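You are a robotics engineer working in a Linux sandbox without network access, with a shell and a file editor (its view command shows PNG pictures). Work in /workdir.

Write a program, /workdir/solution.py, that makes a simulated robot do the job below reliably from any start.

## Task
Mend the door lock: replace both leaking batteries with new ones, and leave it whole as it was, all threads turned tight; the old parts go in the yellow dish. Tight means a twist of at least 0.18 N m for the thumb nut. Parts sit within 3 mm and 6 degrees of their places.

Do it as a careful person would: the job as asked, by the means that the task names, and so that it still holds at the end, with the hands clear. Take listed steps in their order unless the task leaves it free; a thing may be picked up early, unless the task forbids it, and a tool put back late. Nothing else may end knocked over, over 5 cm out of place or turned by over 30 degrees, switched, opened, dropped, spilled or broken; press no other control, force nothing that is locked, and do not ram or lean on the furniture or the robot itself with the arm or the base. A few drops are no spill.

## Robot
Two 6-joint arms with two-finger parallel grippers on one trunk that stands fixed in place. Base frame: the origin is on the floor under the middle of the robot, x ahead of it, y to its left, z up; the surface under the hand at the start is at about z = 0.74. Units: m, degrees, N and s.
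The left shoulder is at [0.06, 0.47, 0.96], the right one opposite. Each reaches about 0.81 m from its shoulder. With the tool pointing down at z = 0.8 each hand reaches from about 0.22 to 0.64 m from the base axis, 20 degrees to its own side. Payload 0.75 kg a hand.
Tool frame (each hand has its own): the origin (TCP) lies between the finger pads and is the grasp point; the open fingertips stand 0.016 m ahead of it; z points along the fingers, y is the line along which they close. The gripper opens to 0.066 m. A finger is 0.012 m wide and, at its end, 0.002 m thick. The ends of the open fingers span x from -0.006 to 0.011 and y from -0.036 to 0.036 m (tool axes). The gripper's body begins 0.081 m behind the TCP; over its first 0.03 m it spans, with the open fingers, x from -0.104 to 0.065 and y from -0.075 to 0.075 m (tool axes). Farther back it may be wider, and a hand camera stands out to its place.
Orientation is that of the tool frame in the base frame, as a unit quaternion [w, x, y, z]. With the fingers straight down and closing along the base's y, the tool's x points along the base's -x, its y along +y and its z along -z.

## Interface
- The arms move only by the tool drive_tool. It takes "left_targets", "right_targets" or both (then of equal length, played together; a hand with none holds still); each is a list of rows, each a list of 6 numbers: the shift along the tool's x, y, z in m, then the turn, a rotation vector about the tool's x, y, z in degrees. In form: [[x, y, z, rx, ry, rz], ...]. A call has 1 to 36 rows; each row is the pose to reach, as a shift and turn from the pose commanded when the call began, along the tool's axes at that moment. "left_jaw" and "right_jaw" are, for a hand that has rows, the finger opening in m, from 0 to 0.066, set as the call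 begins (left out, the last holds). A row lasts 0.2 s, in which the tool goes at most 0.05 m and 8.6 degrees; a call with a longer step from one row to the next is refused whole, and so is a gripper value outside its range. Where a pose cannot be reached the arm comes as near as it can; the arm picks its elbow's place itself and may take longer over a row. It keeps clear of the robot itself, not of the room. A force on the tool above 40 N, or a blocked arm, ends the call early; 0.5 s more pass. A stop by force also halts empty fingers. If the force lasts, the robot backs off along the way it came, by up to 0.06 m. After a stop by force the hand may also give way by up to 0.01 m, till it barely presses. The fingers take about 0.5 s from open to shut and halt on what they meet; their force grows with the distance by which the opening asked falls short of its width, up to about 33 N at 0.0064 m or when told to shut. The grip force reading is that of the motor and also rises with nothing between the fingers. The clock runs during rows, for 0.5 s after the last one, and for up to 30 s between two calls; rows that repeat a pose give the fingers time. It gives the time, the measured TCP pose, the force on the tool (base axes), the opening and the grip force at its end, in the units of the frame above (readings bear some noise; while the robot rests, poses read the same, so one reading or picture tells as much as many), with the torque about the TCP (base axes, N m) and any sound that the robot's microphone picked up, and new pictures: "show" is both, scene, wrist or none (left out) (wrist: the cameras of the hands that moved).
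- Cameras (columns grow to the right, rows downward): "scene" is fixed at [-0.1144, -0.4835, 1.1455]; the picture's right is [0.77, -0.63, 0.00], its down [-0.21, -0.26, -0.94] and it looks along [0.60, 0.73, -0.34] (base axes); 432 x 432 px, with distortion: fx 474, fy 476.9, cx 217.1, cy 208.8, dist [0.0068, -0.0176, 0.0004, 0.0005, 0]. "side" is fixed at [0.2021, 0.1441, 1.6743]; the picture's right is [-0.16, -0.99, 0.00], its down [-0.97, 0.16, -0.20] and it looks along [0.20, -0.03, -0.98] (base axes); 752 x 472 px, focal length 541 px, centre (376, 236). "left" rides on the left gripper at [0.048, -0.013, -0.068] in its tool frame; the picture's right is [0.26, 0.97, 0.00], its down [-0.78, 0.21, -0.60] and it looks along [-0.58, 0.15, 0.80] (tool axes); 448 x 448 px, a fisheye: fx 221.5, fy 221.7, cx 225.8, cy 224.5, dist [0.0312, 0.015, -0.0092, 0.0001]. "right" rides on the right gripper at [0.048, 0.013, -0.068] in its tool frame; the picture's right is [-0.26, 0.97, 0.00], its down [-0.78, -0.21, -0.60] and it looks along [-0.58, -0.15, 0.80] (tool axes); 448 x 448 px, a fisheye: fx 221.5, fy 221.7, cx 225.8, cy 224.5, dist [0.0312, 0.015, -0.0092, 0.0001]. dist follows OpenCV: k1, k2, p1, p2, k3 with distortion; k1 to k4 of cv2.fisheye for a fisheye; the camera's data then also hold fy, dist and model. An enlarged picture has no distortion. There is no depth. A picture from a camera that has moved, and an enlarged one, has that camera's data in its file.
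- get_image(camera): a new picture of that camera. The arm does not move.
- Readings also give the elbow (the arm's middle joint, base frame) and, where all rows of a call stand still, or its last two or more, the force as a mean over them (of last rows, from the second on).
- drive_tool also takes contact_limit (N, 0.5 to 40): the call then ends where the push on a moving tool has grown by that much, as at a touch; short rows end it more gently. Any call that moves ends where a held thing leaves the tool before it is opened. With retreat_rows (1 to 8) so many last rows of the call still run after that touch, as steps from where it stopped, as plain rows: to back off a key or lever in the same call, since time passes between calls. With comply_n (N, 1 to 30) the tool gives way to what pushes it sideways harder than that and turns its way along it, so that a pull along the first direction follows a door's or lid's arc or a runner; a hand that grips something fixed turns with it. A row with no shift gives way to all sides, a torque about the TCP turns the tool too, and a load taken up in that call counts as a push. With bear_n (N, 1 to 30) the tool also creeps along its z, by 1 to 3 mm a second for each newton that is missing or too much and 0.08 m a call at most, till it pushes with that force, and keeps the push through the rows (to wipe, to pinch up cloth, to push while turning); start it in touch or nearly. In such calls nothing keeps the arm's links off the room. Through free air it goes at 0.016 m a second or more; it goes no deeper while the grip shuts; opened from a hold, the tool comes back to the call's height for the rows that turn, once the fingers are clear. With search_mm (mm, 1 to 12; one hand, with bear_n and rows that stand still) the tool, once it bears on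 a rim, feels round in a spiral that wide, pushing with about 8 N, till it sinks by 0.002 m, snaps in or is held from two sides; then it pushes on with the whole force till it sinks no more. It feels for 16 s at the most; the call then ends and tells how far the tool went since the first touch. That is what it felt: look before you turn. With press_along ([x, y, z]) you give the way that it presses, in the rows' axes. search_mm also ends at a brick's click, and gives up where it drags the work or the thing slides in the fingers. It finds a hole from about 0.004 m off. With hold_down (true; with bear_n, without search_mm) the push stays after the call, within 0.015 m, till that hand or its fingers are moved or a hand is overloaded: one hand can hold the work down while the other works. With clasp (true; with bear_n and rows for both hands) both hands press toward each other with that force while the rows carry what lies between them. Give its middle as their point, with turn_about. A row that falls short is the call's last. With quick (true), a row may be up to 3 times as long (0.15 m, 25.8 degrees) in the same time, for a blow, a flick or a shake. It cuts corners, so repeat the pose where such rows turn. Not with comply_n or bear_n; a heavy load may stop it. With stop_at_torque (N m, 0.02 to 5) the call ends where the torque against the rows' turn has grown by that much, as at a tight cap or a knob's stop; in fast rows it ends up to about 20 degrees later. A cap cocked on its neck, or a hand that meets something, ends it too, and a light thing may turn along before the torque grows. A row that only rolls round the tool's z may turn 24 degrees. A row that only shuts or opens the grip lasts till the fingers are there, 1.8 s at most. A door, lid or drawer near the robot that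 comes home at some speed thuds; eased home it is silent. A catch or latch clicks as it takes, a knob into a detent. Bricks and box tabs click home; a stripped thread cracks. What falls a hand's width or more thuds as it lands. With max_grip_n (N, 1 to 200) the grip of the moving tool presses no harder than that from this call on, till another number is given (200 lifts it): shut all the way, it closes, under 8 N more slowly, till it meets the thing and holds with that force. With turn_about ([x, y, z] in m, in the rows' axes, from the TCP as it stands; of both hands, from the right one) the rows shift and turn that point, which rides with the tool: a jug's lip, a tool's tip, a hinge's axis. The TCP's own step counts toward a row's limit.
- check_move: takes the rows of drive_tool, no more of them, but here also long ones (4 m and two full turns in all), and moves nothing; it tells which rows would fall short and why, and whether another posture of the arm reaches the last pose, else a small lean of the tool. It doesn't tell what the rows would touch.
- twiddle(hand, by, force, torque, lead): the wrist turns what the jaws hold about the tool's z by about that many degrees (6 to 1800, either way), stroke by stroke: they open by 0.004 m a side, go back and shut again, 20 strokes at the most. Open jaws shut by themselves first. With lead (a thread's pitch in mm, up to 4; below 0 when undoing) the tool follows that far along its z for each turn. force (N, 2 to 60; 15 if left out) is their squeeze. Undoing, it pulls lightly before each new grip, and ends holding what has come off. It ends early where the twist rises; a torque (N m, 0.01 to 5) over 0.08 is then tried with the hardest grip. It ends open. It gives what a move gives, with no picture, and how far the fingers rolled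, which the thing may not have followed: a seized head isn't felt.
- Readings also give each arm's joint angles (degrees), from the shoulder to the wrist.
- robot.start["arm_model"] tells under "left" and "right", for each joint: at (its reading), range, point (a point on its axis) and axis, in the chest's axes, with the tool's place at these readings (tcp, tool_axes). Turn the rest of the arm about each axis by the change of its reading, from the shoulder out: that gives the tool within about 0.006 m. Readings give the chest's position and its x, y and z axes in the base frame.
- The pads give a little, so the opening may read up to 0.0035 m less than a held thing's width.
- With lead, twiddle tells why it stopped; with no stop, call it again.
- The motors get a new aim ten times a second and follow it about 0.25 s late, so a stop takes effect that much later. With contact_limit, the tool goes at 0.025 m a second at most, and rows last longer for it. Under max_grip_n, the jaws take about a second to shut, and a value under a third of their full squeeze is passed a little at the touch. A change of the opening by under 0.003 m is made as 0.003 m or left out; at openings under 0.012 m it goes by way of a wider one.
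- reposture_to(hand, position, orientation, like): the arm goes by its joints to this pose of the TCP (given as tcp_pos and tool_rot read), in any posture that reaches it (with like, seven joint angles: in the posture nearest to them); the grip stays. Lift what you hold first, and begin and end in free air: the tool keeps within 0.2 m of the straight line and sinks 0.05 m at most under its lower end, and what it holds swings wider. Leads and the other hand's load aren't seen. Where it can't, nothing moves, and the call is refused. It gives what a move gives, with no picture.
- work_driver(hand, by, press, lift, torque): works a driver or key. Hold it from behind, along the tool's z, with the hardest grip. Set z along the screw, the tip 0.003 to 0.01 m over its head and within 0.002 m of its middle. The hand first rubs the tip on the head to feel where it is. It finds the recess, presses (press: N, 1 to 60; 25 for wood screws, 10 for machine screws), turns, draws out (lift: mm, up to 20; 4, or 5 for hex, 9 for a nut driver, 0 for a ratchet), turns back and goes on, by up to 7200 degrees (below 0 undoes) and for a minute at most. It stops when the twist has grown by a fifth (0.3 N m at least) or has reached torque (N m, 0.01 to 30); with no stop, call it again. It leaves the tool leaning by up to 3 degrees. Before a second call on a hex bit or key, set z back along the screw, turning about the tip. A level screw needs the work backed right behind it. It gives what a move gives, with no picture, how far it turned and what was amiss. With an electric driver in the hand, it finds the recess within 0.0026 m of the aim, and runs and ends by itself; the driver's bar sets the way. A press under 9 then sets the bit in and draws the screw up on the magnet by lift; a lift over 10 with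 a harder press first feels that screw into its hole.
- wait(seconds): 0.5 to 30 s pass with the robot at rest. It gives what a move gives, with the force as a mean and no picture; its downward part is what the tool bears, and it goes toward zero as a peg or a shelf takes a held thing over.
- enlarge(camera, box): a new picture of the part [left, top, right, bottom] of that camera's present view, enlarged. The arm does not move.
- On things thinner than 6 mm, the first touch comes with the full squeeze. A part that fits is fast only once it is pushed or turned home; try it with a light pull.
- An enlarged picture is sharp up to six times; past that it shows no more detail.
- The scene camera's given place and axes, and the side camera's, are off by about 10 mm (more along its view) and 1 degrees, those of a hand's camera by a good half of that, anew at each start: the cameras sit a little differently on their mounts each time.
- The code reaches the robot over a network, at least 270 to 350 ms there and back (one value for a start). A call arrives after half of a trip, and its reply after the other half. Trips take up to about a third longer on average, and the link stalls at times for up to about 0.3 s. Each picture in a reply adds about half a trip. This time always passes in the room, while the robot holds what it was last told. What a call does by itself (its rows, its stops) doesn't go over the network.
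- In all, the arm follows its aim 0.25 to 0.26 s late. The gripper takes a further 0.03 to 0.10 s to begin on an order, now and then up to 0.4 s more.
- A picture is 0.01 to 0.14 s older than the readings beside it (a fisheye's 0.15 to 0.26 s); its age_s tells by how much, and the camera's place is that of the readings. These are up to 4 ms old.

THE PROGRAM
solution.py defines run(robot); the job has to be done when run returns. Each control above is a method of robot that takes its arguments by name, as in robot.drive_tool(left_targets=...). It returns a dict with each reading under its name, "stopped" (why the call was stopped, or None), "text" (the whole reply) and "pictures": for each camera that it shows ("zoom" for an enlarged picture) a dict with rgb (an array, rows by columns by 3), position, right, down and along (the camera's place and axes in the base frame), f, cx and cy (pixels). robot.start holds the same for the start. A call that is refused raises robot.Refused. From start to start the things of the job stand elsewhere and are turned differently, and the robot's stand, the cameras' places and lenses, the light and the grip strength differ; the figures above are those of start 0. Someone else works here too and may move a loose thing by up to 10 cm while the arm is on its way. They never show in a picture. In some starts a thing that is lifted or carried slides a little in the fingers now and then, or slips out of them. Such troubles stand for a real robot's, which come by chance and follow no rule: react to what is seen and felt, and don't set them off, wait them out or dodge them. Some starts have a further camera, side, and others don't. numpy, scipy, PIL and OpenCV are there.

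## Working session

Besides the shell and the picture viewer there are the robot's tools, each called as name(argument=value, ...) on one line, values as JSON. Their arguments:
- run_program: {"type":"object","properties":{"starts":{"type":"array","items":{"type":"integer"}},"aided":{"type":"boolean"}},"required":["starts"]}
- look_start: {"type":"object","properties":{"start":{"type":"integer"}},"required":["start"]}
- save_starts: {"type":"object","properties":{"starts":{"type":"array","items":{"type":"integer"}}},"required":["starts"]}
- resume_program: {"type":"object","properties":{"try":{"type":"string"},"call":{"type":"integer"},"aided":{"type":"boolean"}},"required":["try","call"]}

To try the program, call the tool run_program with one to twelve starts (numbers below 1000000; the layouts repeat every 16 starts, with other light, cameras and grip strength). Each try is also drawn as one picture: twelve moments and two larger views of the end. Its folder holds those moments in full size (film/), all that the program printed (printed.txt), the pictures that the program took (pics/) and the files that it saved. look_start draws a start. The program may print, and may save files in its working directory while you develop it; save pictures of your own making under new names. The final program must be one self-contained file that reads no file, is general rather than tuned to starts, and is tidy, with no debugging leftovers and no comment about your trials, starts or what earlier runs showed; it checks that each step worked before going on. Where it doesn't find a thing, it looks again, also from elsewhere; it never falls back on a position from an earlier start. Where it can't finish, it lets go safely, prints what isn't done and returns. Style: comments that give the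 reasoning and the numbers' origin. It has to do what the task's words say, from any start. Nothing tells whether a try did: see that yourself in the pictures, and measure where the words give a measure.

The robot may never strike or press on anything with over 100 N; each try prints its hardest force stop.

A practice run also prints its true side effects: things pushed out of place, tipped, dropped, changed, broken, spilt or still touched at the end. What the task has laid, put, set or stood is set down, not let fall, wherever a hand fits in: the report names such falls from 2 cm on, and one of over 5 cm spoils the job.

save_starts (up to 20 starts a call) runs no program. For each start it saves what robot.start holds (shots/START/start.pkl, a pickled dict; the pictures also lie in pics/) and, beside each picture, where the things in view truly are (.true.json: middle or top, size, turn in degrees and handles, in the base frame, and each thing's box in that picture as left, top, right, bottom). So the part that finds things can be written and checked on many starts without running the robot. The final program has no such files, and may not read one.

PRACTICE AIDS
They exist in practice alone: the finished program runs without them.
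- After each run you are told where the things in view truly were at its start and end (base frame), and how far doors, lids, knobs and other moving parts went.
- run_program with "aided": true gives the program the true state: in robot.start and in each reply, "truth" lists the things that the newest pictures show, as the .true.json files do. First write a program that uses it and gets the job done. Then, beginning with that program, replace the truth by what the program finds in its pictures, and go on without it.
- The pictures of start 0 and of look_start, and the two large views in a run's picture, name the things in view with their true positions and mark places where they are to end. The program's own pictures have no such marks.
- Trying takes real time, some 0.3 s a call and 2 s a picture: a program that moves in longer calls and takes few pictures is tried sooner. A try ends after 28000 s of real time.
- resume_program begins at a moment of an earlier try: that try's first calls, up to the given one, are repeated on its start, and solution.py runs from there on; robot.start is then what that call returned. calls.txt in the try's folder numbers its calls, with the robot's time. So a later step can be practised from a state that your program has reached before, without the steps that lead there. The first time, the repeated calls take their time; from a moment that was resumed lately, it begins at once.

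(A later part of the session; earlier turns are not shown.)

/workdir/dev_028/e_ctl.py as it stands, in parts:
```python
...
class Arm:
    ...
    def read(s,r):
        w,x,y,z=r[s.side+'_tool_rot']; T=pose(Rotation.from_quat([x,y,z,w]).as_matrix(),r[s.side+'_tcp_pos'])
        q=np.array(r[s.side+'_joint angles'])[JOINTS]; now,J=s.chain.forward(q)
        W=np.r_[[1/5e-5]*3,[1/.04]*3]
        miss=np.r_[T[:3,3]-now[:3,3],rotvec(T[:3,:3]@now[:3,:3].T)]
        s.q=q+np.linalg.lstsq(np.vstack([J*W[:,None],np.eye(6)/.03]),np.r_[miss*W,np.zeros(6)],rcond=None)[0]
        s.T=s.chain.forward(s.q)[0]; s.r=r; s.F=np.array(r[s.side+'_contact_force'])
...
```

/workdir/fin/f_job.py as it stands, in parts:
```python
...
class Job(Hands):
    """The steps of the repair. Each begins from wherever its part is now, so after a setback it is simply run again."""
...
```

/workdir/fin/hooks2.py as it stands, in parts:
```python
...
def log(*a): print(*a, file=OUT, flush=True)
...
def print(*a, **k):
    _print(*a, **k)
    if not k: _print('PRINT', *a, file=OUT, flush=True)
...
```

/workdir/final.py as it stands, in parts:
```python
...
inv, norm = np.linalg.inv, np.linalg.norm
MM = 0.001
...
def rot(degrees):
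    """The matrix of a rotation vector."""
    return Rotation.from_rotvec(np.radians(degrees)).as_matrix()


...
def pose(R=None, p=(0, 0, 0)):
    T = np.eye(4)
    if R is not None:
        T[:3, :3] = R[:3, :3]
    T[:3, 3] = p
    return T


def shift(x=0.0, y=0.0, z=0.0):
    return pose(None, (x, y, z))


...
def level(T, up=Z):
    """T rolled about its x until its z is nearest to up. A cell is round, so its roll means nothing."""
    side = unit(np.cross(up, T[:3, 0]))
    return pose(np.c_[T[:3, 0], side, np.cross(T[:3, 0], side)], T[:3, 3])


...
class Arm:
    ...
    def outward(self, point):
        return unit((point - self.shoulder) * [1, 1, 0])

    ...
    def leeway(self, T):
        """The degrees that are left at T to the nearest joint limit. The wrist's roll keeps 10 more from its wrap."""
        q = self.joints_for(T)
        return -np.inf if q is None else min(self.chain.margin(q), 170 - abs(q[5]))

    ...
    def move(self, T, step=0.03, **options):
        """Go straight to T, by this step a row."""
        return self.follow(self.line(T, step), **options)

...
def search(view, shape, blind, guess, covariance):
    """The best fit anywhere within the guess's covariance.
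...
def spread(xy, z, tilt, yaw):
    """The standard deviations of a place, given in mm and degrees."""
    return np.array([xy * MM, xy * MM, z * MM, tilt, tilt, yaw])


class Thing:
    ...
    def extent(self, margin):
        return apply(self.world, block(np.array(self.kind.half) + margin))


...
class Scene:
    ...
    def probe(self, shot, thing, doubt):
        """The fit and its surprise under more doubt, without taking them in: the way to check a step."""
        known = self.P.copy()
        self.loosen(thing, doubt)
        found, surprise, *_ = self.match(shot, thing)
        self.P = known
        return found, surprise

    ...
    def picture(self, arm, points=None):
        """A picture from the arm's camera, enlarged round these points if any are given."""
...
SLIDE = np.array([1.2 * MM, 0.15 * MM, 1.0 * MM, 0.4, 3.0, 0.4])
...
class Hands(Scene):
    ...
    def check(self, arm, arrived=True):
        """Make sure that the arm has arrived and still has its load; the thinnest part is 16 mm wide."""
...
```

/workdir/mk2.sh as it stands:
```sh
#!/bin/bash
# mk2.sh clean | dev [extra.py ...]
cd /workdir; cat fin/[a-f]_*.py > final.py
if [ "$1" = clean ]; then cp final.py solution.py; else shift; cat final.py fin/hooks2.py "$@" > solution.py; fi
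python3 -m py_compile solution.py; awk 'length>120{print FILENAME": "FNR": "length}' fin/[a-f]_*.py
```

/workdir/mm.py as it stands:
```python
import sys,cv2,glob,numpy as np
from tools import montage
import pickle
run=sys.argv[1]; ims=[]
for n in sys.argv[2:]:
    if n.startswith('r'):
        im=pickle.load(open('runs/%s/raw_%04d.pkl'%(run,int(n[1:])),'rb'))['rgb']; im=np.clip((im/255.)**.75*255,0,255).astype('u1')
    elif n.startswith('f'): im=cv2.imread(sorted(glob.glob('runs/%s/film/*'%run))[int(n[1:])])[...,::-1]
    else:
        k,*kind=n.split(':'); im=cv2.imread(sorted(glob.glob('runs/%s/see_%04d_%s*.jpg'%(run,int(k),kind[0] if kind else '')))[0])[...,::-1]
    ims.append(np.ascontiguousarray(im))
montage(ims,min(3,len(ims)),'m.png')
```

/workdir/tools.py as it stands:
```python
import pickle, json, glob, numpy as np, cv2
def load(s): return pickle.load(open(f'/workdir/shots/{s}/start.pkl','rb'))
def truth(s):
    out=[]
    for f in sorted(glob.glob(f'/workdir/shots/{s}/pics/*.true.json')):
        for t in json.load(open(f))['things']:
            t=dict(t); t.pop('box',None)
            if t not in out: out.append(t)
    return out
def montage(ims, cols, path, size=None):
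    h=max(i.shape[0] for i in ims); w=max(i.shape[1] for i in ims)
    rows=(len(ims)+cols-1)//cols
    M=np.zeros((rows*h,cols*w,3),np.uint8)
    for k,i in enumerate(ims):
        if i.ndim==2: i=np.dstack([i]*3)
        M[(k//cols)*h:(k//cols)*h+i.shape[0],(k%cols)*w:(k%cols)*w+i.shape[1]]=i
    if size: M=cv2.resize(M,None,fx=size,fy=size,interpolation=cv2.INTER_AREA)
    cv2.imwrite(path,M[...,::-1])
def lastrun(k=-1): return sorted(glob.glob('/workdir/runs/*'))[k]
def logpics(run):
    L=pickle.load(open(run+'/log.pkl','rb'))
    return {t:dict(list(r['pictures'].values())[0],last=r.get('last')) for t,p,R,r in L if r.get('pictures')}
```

```bash
cd /workdir; awk '/CHECKPOINT 4/,0' runs/036_start54/log.txt | cut -c1-200 | head -150; ls runs/036_start54/film
```

```text
CHECKPOINT 4 call 177
STEP 4 put a leaking cell in the dish
   cheapest 1.66 ['left', 0, 0, 0]
   see #179 l lock       share 0.81 n 400 chi 5 moved [-0.1  0.2  0.6] [-0.5  0.   0.1]
   see #179 l leaking cell share 0.74 n 85 chi 3 moved [ 0.7 -0.   0.7] [0.  0.  0.1]
    settle l #182 t 423 p [293.4 226.  801.5] err [-0.6 -0.3 -1.2] rot [-0.2  0.3  0.5] w 27.7 F [2.6, -2.9, -1.1] q6 53
lower True l #183 t 425 p [293.  228.7 780.9] err [-1.   2.4 -1.8] rot [ 0.3  0.1 -0.1] w 27.7 F [-4.0, 3.7, -3.3] q6 54
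      trim l #186 t 430 p [293.6 226.2 781.7] err [-0.4 -0.1 -1. ] rot [-0.1 -0.2 -0. ] w 27.7 F [-2.9, 1.5, -0.3] q6 54
 shut h0.1 l #187 t 432 p [293.7 226.2 781.8]  w 15.5 F [-2.6, 3.9, -0.1] q6 54
      push l #188 t 434 p [292.1 225.6 783.9] err [-0.1 -0.5 -3.3] rot [-0.2 -0.1  0.4] w 15.5 F [11.8, -9.4, -12.0] q6 69
      push l #189 t 438 p [287.5 224.9 786.5] err [-2.  -0.7 -4.8] rot [-0.2  0.5  0.1] w 15.5 F [8.2, -12.3, -14.7] q6 100
   #190 drive_tool: None ['heard: pop']
      push l #190 t 440 p [288.4 224.3 794.6] err [-1.  -1.4 -0.7] rot [-0.1  0.   0.4] w 15.5 F [-0.9, 0.9, -9.3] q6 99
lifts True l #191 t 442 p [287.9 223.6 808.2]  w 15.5 F [1.4, -2.9, -3.4] q6 96
   see #193 l lock       share 0.82 n 435 chi 7 moved [ 0.6 -4.3  0.5] [-0.4 -0.1 -1.1]
      probe lock  0.82 [ 0.6 -4.3  0.5] [-0.4 -0.1 -1.1] obj 5699
   see #195 l leaking cell share 0.72 n 55 chi 12 moved [-1.1 -0.2  2.1] [0.  8.5 0.3]
      probe leaking cell  0.72 [-1.1 -0.2  2.1] [0.  8.5 0.3] obj 240
   see #195 l leaking cell share 0.72 n 55 chi 12 moved [-1.1 -0.2  2.1] [0.  8.5 0.3]
   cheapest 0.75 [[0.247, -0.025, 0.75], 257.049, 0]
   see #197 l leaking cell share 0.80 n 54 chi 1 moved [-0.   0.   0.1] [0.  0.1 0.5]
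      probe leaking cell  0.80 [-0.   0.   0.1] [0.  0.1 0.5] obj 9
   see #197 l leaking cell share 0.80 n 54 chi 1 moved [-0.   0.   0.1] [0.  0.1 0.5]
   see #198 l yellow dish share 0.97 n 131 chi 6 moved [ 0.8 -5.7 -0.2] [-0.6  0.2 -0.7]
lower True l #202 t 470 p [248.4 -28.7 767.9] err [-0.5 -1.3  1.4] rot [-0.3 -0.   0.2] w 15.5 F [1.9, -3.9, -0.5] q6 -40
   see #205 l leaking cell share 0.81 n 95 chi 7 moved [-0.3  4.7  1.8] [ 0.2  0.5 -0.7]
CHECKPOINT 5 call 205
STEP 5 put a leaking cell in the dish
   cheapest 1.70 ['left', 0, 0, 0]
   see #207 l lock       share 0.86 n 519 chi 31 moved [ 0.  -8.7 -0.1] [-1.2  0.3 -0.6]
   see #207 l leaking cell share 0.79 n 86 chi 1 moved [ 0.5 -0.1  0.3] [-0.  0.  0.]
    settle l #208 t 484 p [297.6 188.1 802.4] err [ 0.7  0.1 -0.1] rot [ 0.  -0.1 -0.1] w 27.4 F [0.9, -1.3, -0.7] q6 56
lower True l #209 t 486 p [297.  188.7 780.7] err [ 0.1  0.6 -1.8] rot [ 0.2 -0.  -0.1] w 27.4 F [0.9, -0.3, -1.1] q6 56
      trim l #210 t 488 p [296.9 188.4 780.8] err [-0.   0.3 -1.8] rot [ 0.1  0.1 -0.1] w 27.1 F [-3.2, 4.6, -1.8] q6 56
 shut h0.0 l #211 t 490 p [296.5 188.1 781. ]  w 15.5 F [-1.7, 3.7, 0.8] q6 56
      push l #212 t 492 p [294.8 187.3 782.9] err [-0.3 -0.6 -3.5] rot [0.3 0.4 0.3] w 15.5 F [9.4, -12.0, -10.0] q6 69
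      push l #213 t 495 p [290.  186.2 785.4] err [-2.5 -1.5 -5.2] rot [0.1 0.4 0.3] w 15.5 F [6.3, -14.9, -15.1] q6 96
      push l #214 t 498 p [288.6 187.1 789.4] err [-3.9 -0.6 -5.2] rot [0.4 0.6 0. ] w 15.5 F [4.9, -12.6, -17.2] q6 95
lifts True l #215 t 500 p [286.3 188.3 796.7]  w 15.5 F [0.2, -0.3, -12.0] q6 92
   see #217 l lock       share 0.43 n 297 chi 22 moved [-4.1 -4.3  6.3] [-0.  -0.8  0.2]
      probe lock  0.43 [-4.1 -4.3  6.3] [-0.  -0.8  0.2] obj 16999
   #218 drive_tool: None ['heard: pop']
PRINT Trying again, as the leaking cell has not come off.
   cheapest 1.68 ['left', 0, 0, 0]
   see #222 l lock       share 0.85 n 513 chi 119 moved [-1.3 -6.9 -0.3] [-0.4  0.4 -2. ]
   see #222 l lock       share 0.85 n 512 chi 3 moved [-1.3 -7.  -0.2] [-0.1  0.  -2.2]
   see #222 l leaking cell share 0.72 n 72 chi 14 moved [3.1 1.  0.6] [-0.  -0.2 -0.2]
    settle l #226 t 522 p [289.  188.8 801.4] err [ 0.3  0.2 -1. ] rot [-0.2  0.   0.6] w 27.4 F [-0.2, 1.8, -2.1] q6 55
lower True l #227 t 524 p [288.2 189.1 782.9] err [-0.4  0.6  0.4] rot [ 0.   0.2 -0.1] w 27.4 F [-1.4, 1.6, -1.3] q6 54
      trim l #228 t 526 p [289.  188.5 783.4] err [ 0.3 -0.   1. ] rot [-0.1  0.1 -0. ] w 27.4 F [-1.2, 3.4, -0.2] q6 54
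PRINT Trying again, as the fingers did not close on the leaking cell.
   cheapest 4.49 ['left', 0, 0, 0]
   see #233 l lock       share 0.86 n 463 chi 0 moved [-0.1 -0.1  0. ] [ 0. -0.  0.]
   see #233 l leaking cell share 0.60 n 92 chi 57 moved [1.4 0.2 2.3] [-0.1 -0.1 -0.2]
    settle l #234 t 537 p [288.7 188.7 802.7] err [ 0.2 -0.2  0.6] rot [-0.1 -0.1 -0.1] w 27.1 F [-2.1, 2.8, -2.5] q6 54
lower True l #235 t 539 p [288.8 188.9 782.3] err [0.3 0.  0.2] rot [ 0.  -0.1 -0.1] w 27.1 F [1.3, -1.4, -1.1] q6 54
      trim l #235 t 539 p [288.8 188.9 782.3] err [0.3 0.  0.2] rot [ 0.  -0.1 -0.1] w 27.1 F [1.3, -1.4, -1.1] q6 54
PRINT Trying again, as the fingers did not close on the leaking cell.
   cheapest 7.65 ['left', 0, 0, 0]
   see #240 l lock       share 0.86 n 486 chi 0 moved [-0.2  0.1 -0.1] [-0. -0.  0.]
   see #240 l leaking cell share 0.66 n 84 chi 18 moved [0.7 0.1 1.2] [-0.  -0.  -0.1]
    settle l #241 t 550 p [288.1 189.  801.8] err [-0.6 -0.3 -0.1] rot [ 0.   0.1 -0. ] w 27.1 F [-2.8, 3.2, -2.1] q6 54
lower True l #242 t 553 p [288.4 190.1 781.2] err [-0.3  0.8 -0.7] rot [0.1 0.1 0. ] w 27.1 F [-2.5, 1.9, -2.3] q6 54
      trim l #245 t 558 p [289.3 189.1 781.3] err [ 0.6 -0.2 -0.5] rot [-0.1 -0.1  0.1] w 27.1 F [1.2, 0.7, -3.3] q6 54
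PRINT Trying again, as the fingers did not close on the leaking cell.
   cheapest 10.92 ['left', 0, 0, 0]
   see #250 l lock       share 0.85 n 487 chi 1 moved [ 0.1  0.3 -0.2] [-0.1 -0.   0.1]
   see #250 l leaking cell share 0.61 n 77 chi 11 moved [ 0.6 -0.1  0.9] [-0.  0. -0.]
    settle l #251 t 569 p [289.  189.6 801.2] err [-0.2  0.3 -0.5] rot [ 0.2 -0.1  0. ] w 27.1 F [-2.3, 1.8, -1.4] q6 54
lower True l #252 t 571 p [288.5 190.5 782. ] err [-0.7  1.2  0.3] rot [ 0.2 -0.1  0. ] w 27.1 F [-4.4, 5.9, -2.3] q6 54
      trim l #255 t 576 p [289.8 188.9 782.9] err [ 0.7 -0.4  1.2] rot [-0.2 -0.1 -0.1] w 27.1 F [1.6, -0.3, -1.7] q6 54
PRINT Trying again, as the fingers did not close on the leaking cell.
   cheapest 13.96 ['left', 0, 0, 0]
   see #260 l lock       share 0.85 n 496 chi 1 moved [ 0.3  0.  -0.3] [-0. -0.  0.]
   see #260 l leaking cell share 0.65 n 77 chi 8 moved [ 0.4 -0.2  0.8] [-0.  0. -0.]
    settle l #263 t 590 p [289.3 188.4 802.5] err [-0.1 -0.7  1. ] rot [-0.2 -0.1 -0.5] w 27.7 F [-1.3, -0.9, -2.7] q6 53
lower True l #264 t 593 p [289.  188.9 781.6] err [-0.4 -0.3  0. ] rot [ 0.   0.1 -0.3] w 27.7 F [-1.9, 3.3, -1.8] q6 54
      trim l #264 t 593 p [289.  188.9 781.6] err [-0.4 -0.3  0. ] rot [ 0.   0.1 -0.3] w 27.7 F [-1.9, 3.3, -1.8] q6 54
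PRINT Trying again, as the fingers did not close on the leaking cell.
   cheapest 16.92 ['left', 0, 0, 0]
   see #269 l lock       share 0.84 n 503 chi 0 moved [ 0.1  0.1 -0.2] [ 0. -0. -0.]
   see #269 l leaking cell share 0.68 n 77 chi 6 moved [ 0.4 -0.1  0.7] [-0.  0. -0.]
    settle l #270 t 604 p [289.8 188.9 801.5] err [ 0.2 -0.2  0.1] rot [ 0.1 -0.1 -0. ] w 27.1 F [2.8, -2.4, -0.1] q6 54
lower True l #271 t 606 p [289.1 189.3 781.9] err [-0.4  0.2  0.5] rot [ 0.2 -0.1  0.1] w 27.1 F [-3.6, 6.5, -0.9] q6 54
      trim l #271 t 606 p [289.1 189.3 781.9] err [-0.4  0.2  0.5] rot [ 0.2 -0.1  0.1] w 27.1 F [-3.6, 6.5, -0.9] q6 54
PRINT Trying again, as the fingers did not close on the leaking cell.
   cheapest 19.92 ['left', 0, 0, 0]
   see #276 l lock       share 0.84 n 499 chi 2 moved [-0.2 -0.3 -0.3] [-0.  -0.   0.1]
   see #276 l leaking cell share 0.68 n 76 chi 3 moved [ 0.3 -0.   0.4] [-0.  0. -0.]
    settle l #277 t 618 p [289.1 189.6 801. ] err [-0.3  0.2 -0.3] rot [-0.1  0.1 -0.1] w 27.1 F [0.5, -2.6, -1.7] q6 54
lower True l #278 t 620 p [288.6 190.3 780.8] err [-0.8  0.9 -0.5] rot [ 0.1  0.2 -0.1] w 27.1 F [-2.3, 3.9, -0.5] q6 54
      trim l #281 t 625 p [289.6 189.2 781.2] err [ 0.2 -0.2 -0.1] rot [-0.1 -0.1 -0.2] w 27.1 F [-0.8, 2.6, -1.1] q6 54
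PRINT Trying again, as the fingers did not close on the leaking cell.
PRINT Stopped, as one step has failed eight times. Not done: put a leaking cell in the dish; put in a fresh cell; put in a fresh cell; count the fresh cells in the lock; put on the strap; put on the c
00_0s.png
01_24s.png
02_54s.png
03_90s.png
04_116s.png
05_149s.png
06_195s.png
07_245s.png
08_312s.png
09_432s.png
10_541s.png
11_637s.png
```

```bash
cd /workdir; python3 mm.py 036_start54 r207 r217 r222 r233 r276 276:leak
```

```text
(no output)
```

View /workdir/m.png

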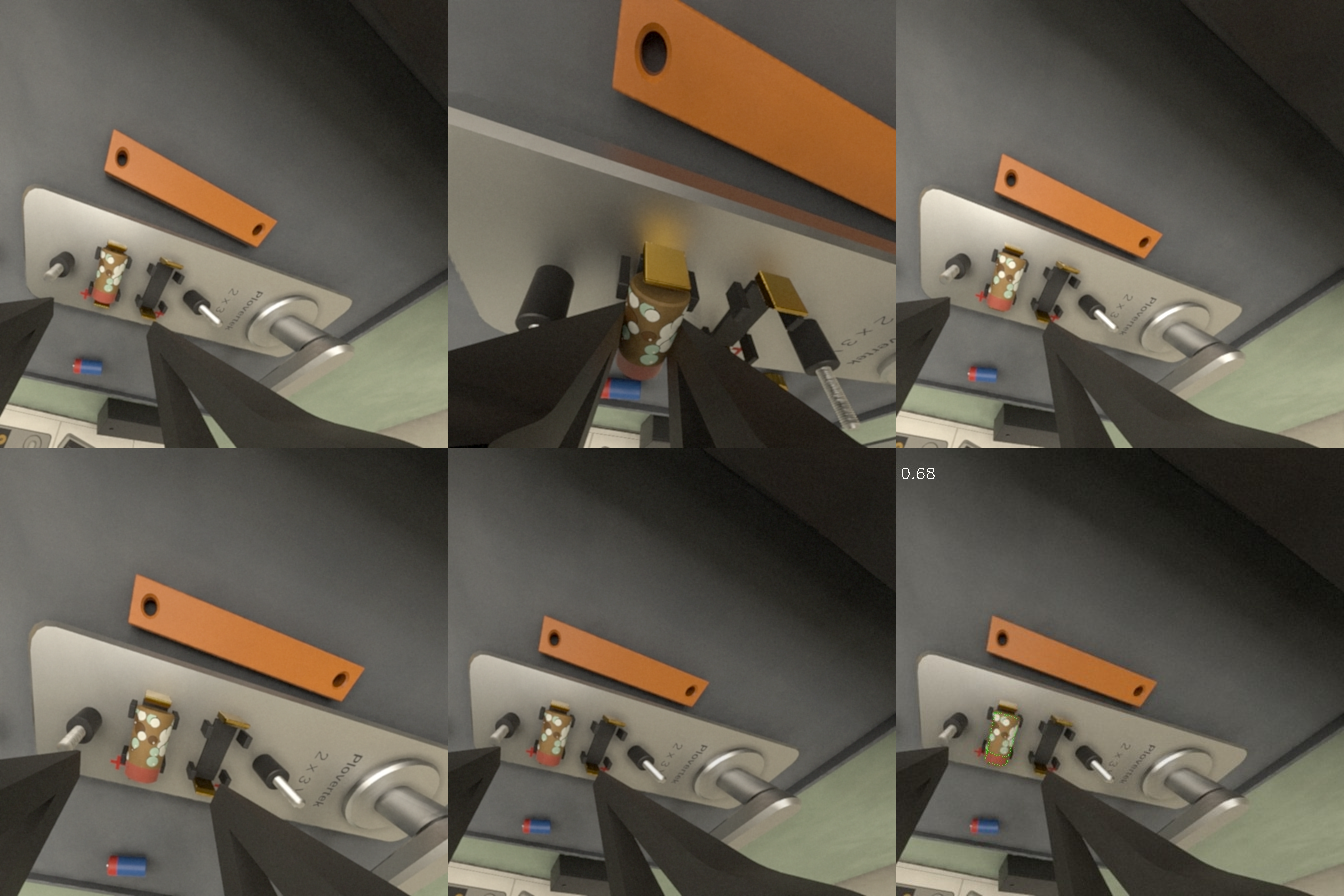

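```bash
cd /workdir; cat > g1.py <<'E'
import glob,re,sys
for f in sorted(glob.glob('runs/0[23]*_start*/log.txt')):
    L=open(f).read().split('\n'); out=[]
    step=None
    for i,l in enumerate(L):
        if l.startswith('STEP'): step=l
        if step and 'leaking cell in the dish' in step and l.strip().startswith('shut h'):
            j=i+1; s=''
            while j<len(L) and not L[j].strip().startswith('lifts'):
                if 'pop' in L[j]: s+=' POP>'
                m=re.search(r'push.*err \[(.*?)\].*F \[(.*?)\]',L[j])
                if m: s+=' (ez %s Fz %s)'%(m.group(1).split()[2],m.group(2).split(',')[2].strip())
                j+=1
            for k in range(j,min(j+5,len(L))):
                if 'probe lock' in L[k]: s+=' | '+L[k].strip()[11:60]
            out.append(s)
    for s in out: print(f[5:17],s)
E
python3 g1.py | tail -70
```

```text
036_start29/  (ez -3.4 Fz -8.6) POP> (ez -0.4 Fz -6.8) (ez -0.5 Fz -8.5) |  0.78 [ 0.3 -0.1  0.1] [-0.2 -0.1 -0.1] obj 24
036_start29/  (ez -3.3 Fz -10.2) POP> (ez -0.7 Fz -5.8) (ez -1.2 Fz -7.8) |  0.79 [-0.  -0.7  0.3] [-0.1  0.1 -0.2] obj 53
036_start31/  (ez -2.8 Fz -10.0) POP> (ez -3. Fz -8.6) (ez 0.2 Fz -7.8) |  0.82 [ 0.8 -1.   0.3] [-0.4 -0.1 -0.1] obj 419
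036_start31/  (ez -2.7 Fz -11.9) POP> (ez 0.2 Fz -6.0) (ez 0.8 Fz -9.4) |  0.84 [ 1.2 -1.2  0.3] [-0.2 -0.3 -0.3] obj 585
036_start40/  (ez -3. Fz -11.1) POP> (ez 0.8 Fz -5.9) (ez 2.2 Fz -8.1) |  0.83 [-0.  -0.3 -0.1] [-0.4  0.1 -0. ] obj 18
036_start40/  (ez -3.7 Fz -7.5) POP> (ez -3.4 Fz -9.4) (ez -0.4 Fz -8.3) |  0.84 [0.2 0.  0.1] [-0.2 -0.1 -0. ] obj 26
036_start46/  (ez -3.2 Fz -10.9) POP> (ez 0.1 Fz -6.9) (ez 0.5 Fz -7.5) |  0.81 [-0.1  0.2  0.3] [-0.3  0.1  0.1] obj 31
036_start46/  (ez -3.1 Fz -9.8) POP> (ez -0.6 Fz -6.1) (ez -0.7 Fz -9.5) |  0.81 [ 0.4 -0.1  0.5] [-0.2 -0.1 -0.2] obj 60
036_start48/  (ez -3.4 Fz -7.9) POP> (ez -2.5 Fz -8.7) (ez 1.1 Fz -8.4) |  0.80 [ 0.  -0.3 -0.2] [-0.2  0.2 -0. ] obj 19
036_start48/  (ez -2.7 Fz -7.8) POP> (ez -0.3 Fz -5.8) (ez 1.9 Fz -7.8) |  0.82 [ 0.2 -0.7  0.5] [-0.2 -0.2 -0.3] obj 37
036_start49/  (ez -2.6 Fz -9.9) POP> (ez -0. Fz -6.2) (ez -0. Fz -7.8) |  0.87 [0.8 0.  0.1] [-0.1  0.3  0.4] obj 210
036_start49/  (ez -2.4 Fz -9.3) POP> (ez 0.6 Fz -5.9) (ez -0.7 Fz -7.5) |  0.86 [ 1.5 -0.7  0.8] [-0.   0.1  0.1] obj 544
036_start51/  (ez -2.8 Fz -9.6) POP> (ez 0.2 Fz -7.2) (ez 0.8 Fz -7.7) |  0.89 [-0.7  0.2 -0.3] [-0.2  0.5  0.3] obj 144
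036_start51/  (ez -3. Fz -10.0) POP> (ez 1.7 Fz -5.6) (ez 2.2 Fz -8.3) |  0.86 [ 0.2 -0.6  0.2] [-0.1  0.3  0.1] obj 31
036_start52/  (ez -3.1 Fz -13.4) POP> (ez 0.5 Fz -7.6) (ez -0.4 Fz -10.8) |  0.86 [-0.5 -0.7 -0.1] [-0.3  0.2 -0. ] obj 120
036_start52/  (ez -3.7 Fz -10.2) POP> (ez -3.5 Fz -11.4) (ez -0.6 Fz -10.3) |  0.85 [-0.5 -2.  -0.2] [-0.2  0.2 -0.3] obj 917
036_start53/  (ez -3.3 Fz -12.1) POP> (ez 0. Fz -6.9) (ez -0.8 Fz -7.8) |  0.92 [-1.5  0.4 -0.6] [-0.2  0.2 -0. ] obj 1146
036_start53/  (ez -3. Fz -10.4) POP> (ez 1.4 Fz -6.9) (ez 0.4 Fz -7.8) |  0.85 [-0.3 -0.3 -0.2] [-0.1 -0.  -0.4] obj 34
036_start54/  (ez -3.3 Fz -12.0) (ez -4.8 Fz -14.7) POP> (ez -0.7 Fz -9.3) |  0.82 [ 0.6 -4.3  0.5] [-0.4 -0.1 -1.1] obj 5699
036_start54/  (ez -3.5 Fz -10.0) (ez -5.2 Fz -15.1) (ez -5.2 Fz -17.2) |  0.43 [-4.1 -4.3  6.3] [-0.  -0.8  0.2] obj 16999
```

```bash
cd /workdir; ls runs | wc -l; for f in runs/0[0-3]*_start*/log.txt; do n=$(grep -c "heard: pop" $f); [ $n -gt 0 ] && echo -n "$(echo $f | cut -c6-17):$n "; done; echo; grep -n -B4 -A3 "heard: pop" runs/033_start2[5-8]/log.txt | cut -c1-170 | head -90; cat runs/036_start54/printed.txt | tail -5; ls runs/036_start54 | grep -v -e ^see -e ^raw
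```

```text
90
014_start0/l:1 018_start0/l:2 019_start0/l:1 020_start0/l:2 022_start2/l:2 022_start3/l:2 022_start5/l:2 022_start6/l:2 022_start8/l:2 023_start1/l:2 023_start2/l:2 023_start3/l:2 023_start4/l:2 023_start5/l:2 023_start6/l:2 023_start7/l:2 023_start8/l:2 027_start10/:2 027_start11/:2 027_start13/:2 027_start15/:2 027_start20/:2 027_start24/:2 027_start9/l:2 028_start10/:2 028_start13/:2 028_start14/:2 028_start16/:2 028_start18/:2 028_start19/:2 028_start23/:2 028_start9/l:2 029_start30/:2 029_start50/:2 033_start25/:2 033_start26/:3 033_start27/:2 033_start28/:2 036_start29/:2 036_start31/:2 036_start40/:2 036_start46/:2 036_start48/:2 036_start49/:2 036_start51/:2 036_start52/:2 036_start53/:2 036_start54/:2 
runs/033_start25/log.txt-204-    settle l #183 t 421 p [376.1 308.  802.9] err [-0.2 -0.2 -0.1] rot [-0.2 -0.4 -0.3] w 27.8 F [-4.5, 3.6, -5.0] q6 26
runs/033_start25/log.txt-205-lower True l #184 t 423 p [376.8 309.3 783.4] err [0.4 1.2 0.4] rot [0.  0.1 0. ] w 27.8 F [-1.9, 2.0, -5.3] q6 26
runs/033_start25/log.txt-206-      trim l #185 t 425 p [376.6 307.9 783.5] err [ 0.3 -0.3  0.5] rot [-0.4  0.2  0.5] w 27.8 F [-3.6, 1.2, -2.3] q6 26
runs/033_start25/log.txt-207- shut h0.1 l #186 t 427 p [376.7 308.1 783.6]  w 15.4 F [-0.4, -0.9, -1.0] q6 26
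runs/033_start25/log.txt:208:   #187 drive_tool: None ['heard: pop']
runs/033_start25/log.txt-209-      push l #187 t 429 p [375.  307.8 790.8] err [-0.1 -0.3  1.8] rot [-0.3 -0.   0.1] w 15.4 F [10.6, -5.3, -9.0] q6 33
runs/033_start25/log.txt-210-      push l #188 t 432 p [374.3 307.1 795.6] err [ 2.3 -1.2  2.3] rot [-0.2 -0.6 -0.1] w 15.4 F [11.4, -6.3, -7.6] q6 64
runs/033_start25/log.txt-211-      push l #189 t 434 p [373.  309.8 800.3] err [1.  1.6 3.1] rot [ 0.1 -0.6  0.6] w 15.4 F [8.3, -3.4, -9.9] q6 64
--
runs/033_start25/log.txt-232- shut h0.1 l #212 t 480 p [374.9 270.4 782.8]  w 15.4 F [-3.7, 3.5, -0.6] q6 31
runs/033_start25/log.txt-233-      push l #213 t 482 p [373.4 270.1 784.8] err [ 0.1 -0.3 -3.4] rot [0.3 0.3 0.2] w 15.4 F [11.9, -8.1, -9.2] q6 40
runs/033_start25/log.txt-234-      push l #214 t 485 p [368.9 270.3 787.4] err [-1.5 -0.2 -5. ] rot [ 0.3  0.7 -0.1] w 15.4 F [11.7, -10.0, -14.6] q6 67
runs/033_start25/log.txt-235-      push l #215 t 488 p [367.  270.8 789.6] err [-3.3  0.3 -6.9] rot [ 0.7  0.8 -0.4] w 15.4 F [9.6, -9.3, -18.8] q6 66
runs/033_start25/log.txt:236:   #216 drive_tool: None ['heard: pop']
runs/033_start25/log.txt-237-lifts True l #216 t 490 p [369.5 269.  803.9]  w 15.4 F [1.9, -2.2, -3.5] q6 64
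runs/033_start25/log.txt-238-   see #218 l lock       share 0.88 n 502 chi 6 moved [-0.5 -4.3 -0. ] [-0.2  0.2 -0.8]
runs/033_start25/log.txt-239-      probe lock  0.88 [-0.5 -4.3 -0. ] [-0.2  0.2 -0.8] obj 3575
--
runs/033_start26/log.txt-211-      trim l #191 t 439 p [369.1 174.5 782.6] err [-1.1  0.4  0. ] rot [ 0.2  0.5 -0. ] w 27.7 F [1.5, -3.0, 0.0] q6 8
runs/033_start26/log.txt-212- shut h0.1 l #192 t 441 p [369.6 174.9 782.5]  w 15.6 F [0.8, -1.7, 0.5] q6 8
runs/033_start26/log.txt-213-      push l #193 t 443 p [368.2 175.6 783.5] err [-0.1 -0.2 -4.4] rot [ 0.1  0.3 -0. ] w 15.6 F [12.1, -12.5, -10.2] q6 10
runs/033_start26/log.txt-214-      push l #194 t 446 p [365.  178.2 785.8] err [-0.9  0.7 -6.1] rot [ 0.5  0.4 -0. ] w 15.6 F [12.7, -12.7, -14.8] q6 18
runs/033_start26/log.txt:215:   #195 drive_tool: None ['heard: pop']
runs/033_start26/log.txt-216-      push l #195 t 448 p [363.8 179.4 789.2] err [-2.1  1.9 -6.7] rot [0.8 0.8 0.1] w 15.6 F [3.6, -3.5, -13.3] q6 18
runs/033_start26/log.txt-217-lifts True l #196 t 450 p [365.7 178.3 802.7]  w 15.6 F [2.9, -5.3, -2.1] q6 17
runs/033_start26/log.txt-218-   see #198 l lock       share 0.81 n 408 chi 6 moved [-0.2 -4.5  0.1] [-0.2 -0.  -1.2]
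--
runs/033_start26/log.txt-236-lower True l #216 t 489 p [347.4 143.7 782.3] err [ 0.1  0.4 -0.2] rot [-0.1 -0.   0.1] w 27.4 F [0.3, -0.4, -2.5] q6 13
runs/033_start26/log.txt-237-      trim l #216 t 489 p [347.4 143.7 782.3] err [ 0.1  0.4 -0.2] rot [-0.1 -0.   0.1] w 27.4 F [0.3, -0.4, -2.5] q6 13
runs/033_start26/log.txt-238- shut h0.1 l #217 t 491 p [347.3 143.7 782.3]  w 15.6 F [3.8, -4.7, -0.4] q6 13
runs/033_start26/log.txt-239-      push l #218 t 493 p [346.3 144.5 784.9] err [ 0.2 -0.1 -2.8] rot [0.2 0.1 0.1] w 15.6 F [10.4, -13.0, -11.0] q6 16
runs/033_start26/log.txt:240:   #219 drive_tool: None ['heard: pop']
runs/033_start26/log.txt-241-      push l #219 t 495 p [344.  144.7 792.2] err [ 0.2 -1.6  0.4] rot [-0.2 -0.   0. ] w 15.6 F [7.6, -9.1, -6.6] q6 28
runs/033_start26/log.txt-242-      push l #220 t 497 p [344.5 146.1 796.8] err [ 0.8 -0.3  0.9] rot [-0.2 -0.4 -0.1] w 15.6 F [6.1, -9.7, -9.6] q6 28
runs/033_start26/log.txt-243-lifts True l #221 t 500 p [344.6 147.1 809.8]  w 15.6 F [2.6, 0.7, -0.8] q6 28
--
runs/033_start26/log.txt-344-   see #326 l fresh cell share 0.78 n 47 chi 12 moved [ 0.6  1.  -4.6] [-0.   1.   0.2]
runs/033_start26/log.txt-345-    settle l #328 t 790 p [367.4 176.7 807. ] err [ 0.2 -0.1  1. ] rot [0.1 0.1 0.1] w 27.4 F [-1.1, 2.5, -0.3] q6 7
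runs/033_start26/log.txt-346-lower True l #329 t 792 p [368.  177.1 785.5] err [ 0.8  0.3 -0.5] rot [0.1 0.  0.2] w 27.4 F [-6.5, 5.6, -2.1] q6 7
runs/033_start26/log.txt-347-      shut l #330 t 794 p [368.1 176.7 785.8]  w 15.6 F [-0.5, -1.2, 0.0] q6 7
runs/033_start26/log.txt:348:   #331 drive_tool: None ['heard: pop']
runs/033_start26/log.txt-349-lifts True l #331 t 797 p [370.3 174.5 800.5]  w 15.6 F [4.0, -4.0, -2.4] q6 7
runs/033_start26/log.txt-350-   see #333 l fresh cell share 0.80 n 41 chi 5 moved [ 0.2 -0.1 -1.8] [0.  0.9 0.6]
runs/033_start26/log.txt-351-      probe fresh cell  0.80 [ 0.2 -0.1 -1.8] [0.  0.9 0.6] obj 510
--
runs/033_start27/log.txt-209-lower True l #184 t 424 p [373.  165.9 782.2] err [-0.4  0.1 -0.8] rot [-0.   0.1 -0.1] w 27.8 F [1.9, -2.7, -0.3] q6 64
runs/033_start27/log.txt-210-      trim l #184 t 424 p [373.  165.9 782.2] err [-0.4  0.1 -0.8] rot [-0.   0.1 -0.1] w 27.8 F [1.9, -2.7, -0.3] q6 64
runs/033_start27/log.txt-211- shut h0.0 l #185 t 426 p [373.2 165.4 782.3]  w 15.5 F [-2.5, 1.4, -0.3] q6 64
runs/033_start27/log.txt-212-      push l #186 t 428 p [372.  165.5 784.4] err [ 0.2  0.5 -3.3] rot [0.2 0.2 0.1] w 15.5 F [13.9, -12.1, -11.5] q6 74
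runs/033_start27/log.txt:213:   #187 drive_tool: None ['heard: pop']
runs/033_start27/log.txt-214-      push l #187 t 431 p [370.2 165.1 788.5] err [ 1.1  1.  -3.4] rot [-0.1  0.1  0.2] w 15.5 F [12.7, -13.4, -8.9] q6 94
runs/033_start27/log.txt-215-      push l #188 t 433 p [369.5 164.4 793.9] err [ 0.3  0.3 -2. ] rot [-0.1 -0.   0.5] w 15.5 F [-0.4, 2.2, -9.8] q6 95
runs/033_start27/log.txt-216-lifts True l #189 t 435 p [369.8 164.7 806.7]  w 15.5 F [3.8, -5.3, -1.5] q6 93
--
runs/033_start27/log.txt-234-lower True l #208 t 471 p [383.3 130.5 782.8] err [-1.3  1.1 -0. ] rot [0.1 0.1 0. ] w 27.5 F [-6.4, 5.1, -0.9] q6 66
runs/033_start27/log.txt-235-      trim l #210 t 474 p [385.  129.4 783. ] err [ 0.4 -0.   0.3] rot [-0.1 -0.4  0. ] w 27.5 F [-2.6, 3.6, -1.1] q6 66
runs/033_start27/log.txt-236- shut h0.0 l #211 t 476 p [385.  129.4 783.1]  w 15.5 F [-3.9, 3.5, -0.2] q6 66
runs/033_start27/log.txt-237-      push l #212 t 478 p [383.6 128.8 785.5] err [ 0.1 -0.1 -3.1] rot [0.1 0.1 0.1] w 15.5 F [12.8, -11.5, -10.3] q6 75
runs/033_start27/log.txt:238:   #213 drive_tool: None ['heard: pop']
runs/033_start27/log.txt-239-      push l #213 t 481 p [381.3 128.5 791. ] err [ 0.7  0.5 -1.9] rot [-0.   0.2  0.2] w 15.5 F [13.0, -13.8, -8.2] q6 93
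runs/033_start27/log.txt-240-      push l #214 t 483 p [379.2 128.9 795.6] err [-1.3  1.  -1.2] rot [ 0.2  0.2 -0.1] w 15.5 F [9.2, -12.1, -8.4] q6 92
runs/033_start27/log.txt-241-lifts True l #215 t 485 p [378.3 128.4 808.5]  w 15.5 F [2.5, -3.8, -1.8] q6 92
--
runs/033_start28/log.txt-210-lower True l #180 t 414 p [335.4 260.1 781.6] err [-1.1  0.5 -1. ] rot [ 0.2  0.4 -0.3] w 27.9 F [-8.2, 4.5, -2.0] q6 53
runs/033_start28/log.txt-211-      trim l #183 t 419 p [336.3 259.4 782. ] err [-0.2 -0.2 -0.5] rot [ 0.1  0.2 -0.3] w 27.9 F [3.6, -3.1, -0.6] q6 53
runs/033_start28/log.txt-212- shut h0.1 l #184 t 421 p [336.4 259.7 782. ]  w 15.6 F [-2.3, 0.8, 0.0] q6 53
runs/033_start28/log.txt-213-      push l #185 t 423 p [334.7 259.6 784.6] err [-0.2  0.2 -2.9] rot [-0.2  0.2  0.4] w 15.6 F [12.8, -9.0, -11.1] q6 67
runs/033_start28/log.txt:214:   #186 drive_tool: None ['heard: pop']
runs/033_start28/log.txt-215-      push l #186 t 427 p [332.2 258.3 791.4] err [ 0.1 -0.4 -0.3] rot [-0.1 -0.1  0.4] w 15.6 F [8.7, -9.4, -6.8] q6 97
runs/033_start28/log.txt-216-      push l #187 t 428 p [332.2 260.3 794.8] err [ 0.1  1.5 -0.8] rot [0.2 0.1 0.2] w 15.6 F [1.5, 0.3, -9.0] q6 96
runs/033_start28/log.txt-217-lifts True l #188 t 431 p [333.4 259.1 808.7]  w 15.6 F [4.6, -5.6, -1.4] q6 92
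--
runs/033_start28/log.txt-236-lower True l #206 t 467 p [344.6 222.8 781.9] err [-0.3  0.5 -0.5] rot [-0.1  0.2 -0.3] w 27.6 F [-1.2, -0.7, -2.2] q6 56
runs/033_start28/log.txt-237-      trim l #208 t 470 p [344.6 222.1 782.1] err [-0.2 -0.1 -0.3] rot [-0.2  0.2  0.4] w 27.6 F [-2.4, 2.2, -2.2] q6 56
runs/033_start28/log.txt-238- shut h0.1 l #209 t 472 p [344.8 222.  782.2]  w 15.6 F [-3.2, 2.6, 1.0] q6 56
runs/033_start28/log.txt-239-      push l #210 t 474 p [343.  221.6 784.8] err [-0.2  0.  -2.8] rot [-0.1  0.   0.7] w 15.6 F [11.5, -9.7, -10.9] q6 70
runs/033_start28/log.txt:240:   #211 drive_tool: None ['heard: pop']
runs/033_start28/log.txt-241-      push l #211 t 477 p [340.9 220.5 792.3] err [ 0.5 -0.4  0.5] rot [-0.4 -0.2  0.3] w 15.6 F [8.0, -9.7, -7.2] q6 95
runs/033_start28/log.txt-242-      push l #212 t 479 p [340.2 219.7 796.3] err [-0.2 -1.3  0.5] rot [-0.4  0.  -0.1] w 15.6 F [0.3, 2.2, -9.4] q6 94
runs/033_start28/log.txt-243-lifts True l #213 t 482 p [341.7 218.4 811.2]  w 15.6 F [2.7, -3.5, -2.0] q6 92
Trying again, as the fingers did not close on the leaking cell.
Trying again, as the fingers did not close on the leaking cell.
Trying again, as the fingers did not close on the leaking cell.
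Trying again, as the fingers did not close on the leaking cell.
Stopped, as one step has failed eight times. Not done: put a leaking cell in the dish; put in a fresh cell; put in a fresh cell; count the fresh cells in the lock; put on the strap; put on the cover; put on and tighten a thumb nut; put on and tighten a thumb nut; count the leaking cells in the dish.
calls.txt
ck_0.pkl
ck_1.pkl
ck_2.pkl
ck_3.pkl
ck_4.pkl
ck_5.pkl
film
film.png
fits.pkl
learn.pkl
log.txt
pics
printed.txt
solution.py
```

```bash
cd /workdir; mkdir -p x; cat > x/lev_a.py <<'E'
FROM=('036_start54',5); TO=5
PLAN=((8,3),(20,3),(30,3),(38,3),(38,6),(20,6),(0,6),(-15,5),(-25,5))
def lever(self, cell):
    arm, body = cell.holder, level(cell.world)
    end = -np.sign(body[:3, 0] @ arm.outward(cell.centre)); start=arm.tool
    for degrees, lift in PLAN:
        pivot = body @ shift(np.sign(degrees)*end * 0.015)
        T = shift(z=lift*MM) @ pivot @ pose(rot([0, end * degrees, 0])) @ inv(pivot) @ start
        log('LEVER',degrees,lift,'leeway',arm.leeway(T))
        if arm.leeway(T)<2: continue
        self.check(arm, arm.move(T, 0.002, free=False))
        pop='pop' in arm.reply['text']
        log('   moment',arm.reply[arm.side+'_moment'])
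        shot=self.picture(arm, self.lock.extent(0.015))
        self.probe(shot, self.lock, spread(4, 3, 3, 2))
        self.probe(shot, cell, 5*SLIDE)
        if pop: break
Job.lever=lever
E
./mk2.sh dev x/lev_a.py
```

```text
(no output)
```

resume_program(try="036_start54", call=205)

```text
start 54: the program ran to its end; ended at 555 s after 32 calls; force stops 0; side effects: none; picture: runs/037_start54/film.png
truly, at the start (base frame, m): door lock middle [0.324, 0.27, 0.778], turned -84.0 degrees; battery cover middle [0.298, 0.211, 0.779], turned -84.0 degrees; fresh battery middle [0.492, 0.065, 0.748], turned -107.0 degrees; fresh battery middle [0.407, 0.207, 0.755], turned 13.0 degrees; thumb nut middle [0.292, 0.261, 0.803], turned -84.0 degrees; thumb nut middle [0.303, 0.162, 0.803], turned -84.0 degrees; yellow dish top [0.25, -0.024, 0.75], turned -89.0 degrees; yellow dish middle [0.25, -0.024, 0.758], turned -89.0 degrees; cell rest middle [0.385, -0.017, 0.753], turned -89.0 degrees; repair tray middle [0.307, 0.172, 0.747], turned -89.0 degrees; recycling tub middle [0.418, -0.21, 0.75], turned -90.0 degrees; leaflet middle [0.659, 0.243, 0.873], turned -96.0 degrees
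truly, at the end (base frame, m): door lock middle [0.321, 0.269, 0.778], turned -85.0 degrees; battery cover middle [0.506, 0.326, 0.757], turned -89.0 degrees; fresh battery middle [0.492, 0.065, 0.748], turned -107.0 degrees; fresh battery middle [0.408, 0.207, 0.755], turned 13.0 degrees; thumb nut middle [0.36, 0.314, 0.753], turned -24.0 degrees; thumb nut middle [0.311, 0.091, 0.753], turned -9.0 degrees; leaking battery middle [0.265, -0.024, 0.759], turned 166.0 degrees; leaking battery middle [0.233, -0.012, 0.759], turned 45.0 degrees; yellow dish top [0.251, -0.024, 0.75], turned -89.0 degrees; recycling tub middle [0.418, -0.21, 0.75], turned -90.0 degrees; repair tray middle [0.307, 0.172, 0.747], turned -89.0 degrees; green tea tin middle [0.368, -0.83, 0.777], turned -90.0 degrees
```

```bash
cd /workdir; cut -c1-190 runs/037_start54/log.txt
```

```text
CHECKPOINT 5 call 205
STEP 5 put a leaking cell in the dish
   cheapest 1.70 ['left', 0, 0, 0]
   see #207 l lock       share 0.88 n 521 chi 31 moved [-0.1 -8.9 -0.3] [-1.3  0.3 -0.6]
   see #207 l leaking cell share 0.80 n 86 chi 1 moved [ 0.4 -0.1  0.3] [-0.  0.  0.]
    settle l #209 t 486 p [296.4 188.1 802.8] err [-0.6  0.   0.2] rot [0.2 0.4 0.1] w 27.4 F [0.6, -0.6, -0.9] q6 56
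lower True l #210 t 488 p [296.5 187.8 781.2] err [-0.4 -0.3 -1.4] rot [ 0.   0.2 -0.1] w 27.4 F [-0.2, -0.5, -1.3] q6 55
      trim l #210 t 488 p [296.5 187.8 781.2] err [-0.4 -0.3 -1.4] rot [ 0.   0.2 -0.1] w 27.4 F [-0.2, -0.5, -1.3] q6 55
 shut h0.0 l #211 t 490 p [296.5 188.  781.2]  w 15.5 F [1.1, -0.9, -0.1] q6 55
LEVER 8 3 leeway 49.28848753471922
      push l #212 t 492 p [295.1 187.  783. ] err [-0.1 -0.9 -3.5] rot [0.4 0.2 0.4] w 15.5 F [8.7, -11.2, -9.4] q6 69
   moment [0.17, 0.21, 0.11]
   see #213 l lock       share 0.84 n 234 chi 0 moved [ 1.  -1.1  0.3] [ 0.1 -0.2 -0. ]
      probe lock  0.84 [ 1.  -1.1  0.3] [ 0.1 -0.2 -0. ] obj 922
   see #213 l leaking cell share 0.73 n 43 chi 0 moved [-1.7 -0.1  1.9] [-0.   5.8 -0.4]
      probe leaking cell  0.73 [-1.7 -0.1  1.9] [-0.   5.8 -0.4] obj 50
LEVER 20 3 leeway 50.57806366509878
      push l #214 t 496 p [289.9 185.8 785.1] err [-2.6 -1.8 -4.6] rot [0.2 0.3 0.1] w 15.5 F [6.5, -13.2, -14.2] q6 96
   moment [0.2, 0.17, 0.29]
   see #215 l lock       share 0.83 n 233 chi 2 moved [ 1.8 -4.4  0.3] [ 0.1 -0.8 -0.9]
      probe lock  0.83 [ 1.8 -4.4  0.3] [ 0.1 -0.8 -0.9] obj 6590
   see #215 l leaking cell share 0.67 n 43 chi 2 moved [-2.2 -0.4  2.9] [-0.  14.5  0.2]
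      probe leaking cell  0.67 [-2.2 -0.4  2.9] [-0.  14.5  0.2] obj 128
LEVER 30 3 leeway 49.85191764992874
      push l #216 t 500 p [288.7 185.8 791.4] err [-1.1 -1.5 -0.5] rot [ 0.1  0.1 -0.2] w 15.5 F [5.3, -9.3, -9.3] q6 118
   moment [0.05, 0.31, -0.06]
   see #217 l lock       share 0.81 n 258 chi 3 moved [ 1.9 -3.4  3.9] [ 1.6 -2.1 -0.3]
      probe lock  0.81 [ 1.9 -3.4  3.9] [ 1.6 -2.1 -0.3] obj 3594
   see #217 l leaking cell share 0.62 n 45 chi 2 moved [-0.9 -0.5  1.3] [ 0.  14.4  1.3]
      probe leaking cell  0.62 [-0.9 -0.5  1.3] [ 0.  14.4  1.3] obj 237
LEVER 38 3 leeway 36.97648095226339
   #218 drive_tool: None ['heard: pop']
      push l #218 t 504 p [287.3 185.3 792.5] err [-0.1 -1.7 -0.8] rot [-0.1  0.1  0.2] w 15.5 F [3.0, -2.7, 4.6] q6 133
   moment [-0.21, 0.25, -0.07]
   see #219 l lock       share 0.80 n 335 chi 3 moved [ 3.5 -5.2 -0.4] [ 0.2 -1.5 -1.2]
      probe lock  0.80 [ 3.5 -5.2 -0.4] [ 0.2 -1.5 -1.2] obj 3220
   see #219 l leaking cell share 0.67 n 43 chi 1 moved [ 0.9 -0.2 -1.5] [ 0.  13.2  0.5]
      probe leaking cell  0.67 [ 0.9 -0.2 -1.5] [ 0.  13.2  0.5] obj 218
lifts True l #220 t 507 p [287.2 185.  805.3]  w 15.5 F [-0.9, 3.5, -2.0] q6 130
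   see #222 l lock       share 0.77 n 459 chi 14 moved [ 3.6 -4.7  0. ] [-0.3 -1.2 -0.9]
      probe lock  0.77 [ 3.6 -4.7  0. ] [-0.3 -1.2 -0.9] obj 7086
   see #224 l leaking cell share 0.72 n 55 chi 18 moved [-1.4 -0.1  1.8] [ 0.  12.4  0.4]
      probe leaking cell  0.72 [-1.4 -0.1  1.8] [ 0.  12.4  0.4] obj 501
   see #224 l leaking cell share 0.72 n 55 chi 18 moved [-1.4 -0.1  1.8] [ 0.  12.4  0.4]
   cheapest 1.37 [[0.223, -0.018, 0.75], 137.082, 0]
   see #227 l leaking cell share 0.94 n 54 chi 1 moved [-0.3 -0.   0.5] [0.  1.3 0.3]
      probe leaking cell  0.94 [-0.3 -0.   0.5] [0.  1.3 0.3] obj 21
   see #227 l leaking cell share 0.94 n 54 chi 1 moved [-0.3 -0.   0.5] [0.  1.3 0.3]
   see #228 l yellow dish share 0.95 n 98 chi 6 moved [ 1.3 -5.9 -0. ] [-0.7 -0.1  0.3]
lower True l #230 t 537 p [221.9 -16.2 767.4] err [0.1 0.  0.4] rot [-0.1 -0.1  0. ] w 15.5 F [-2.2, 7.8, -1.4] q6 -156
   see #233 l leaking cell share 0.74 n 95 chi 1 moved [ 0.2 -0.2  1.2] [-0.   0.3 -0.7]
```

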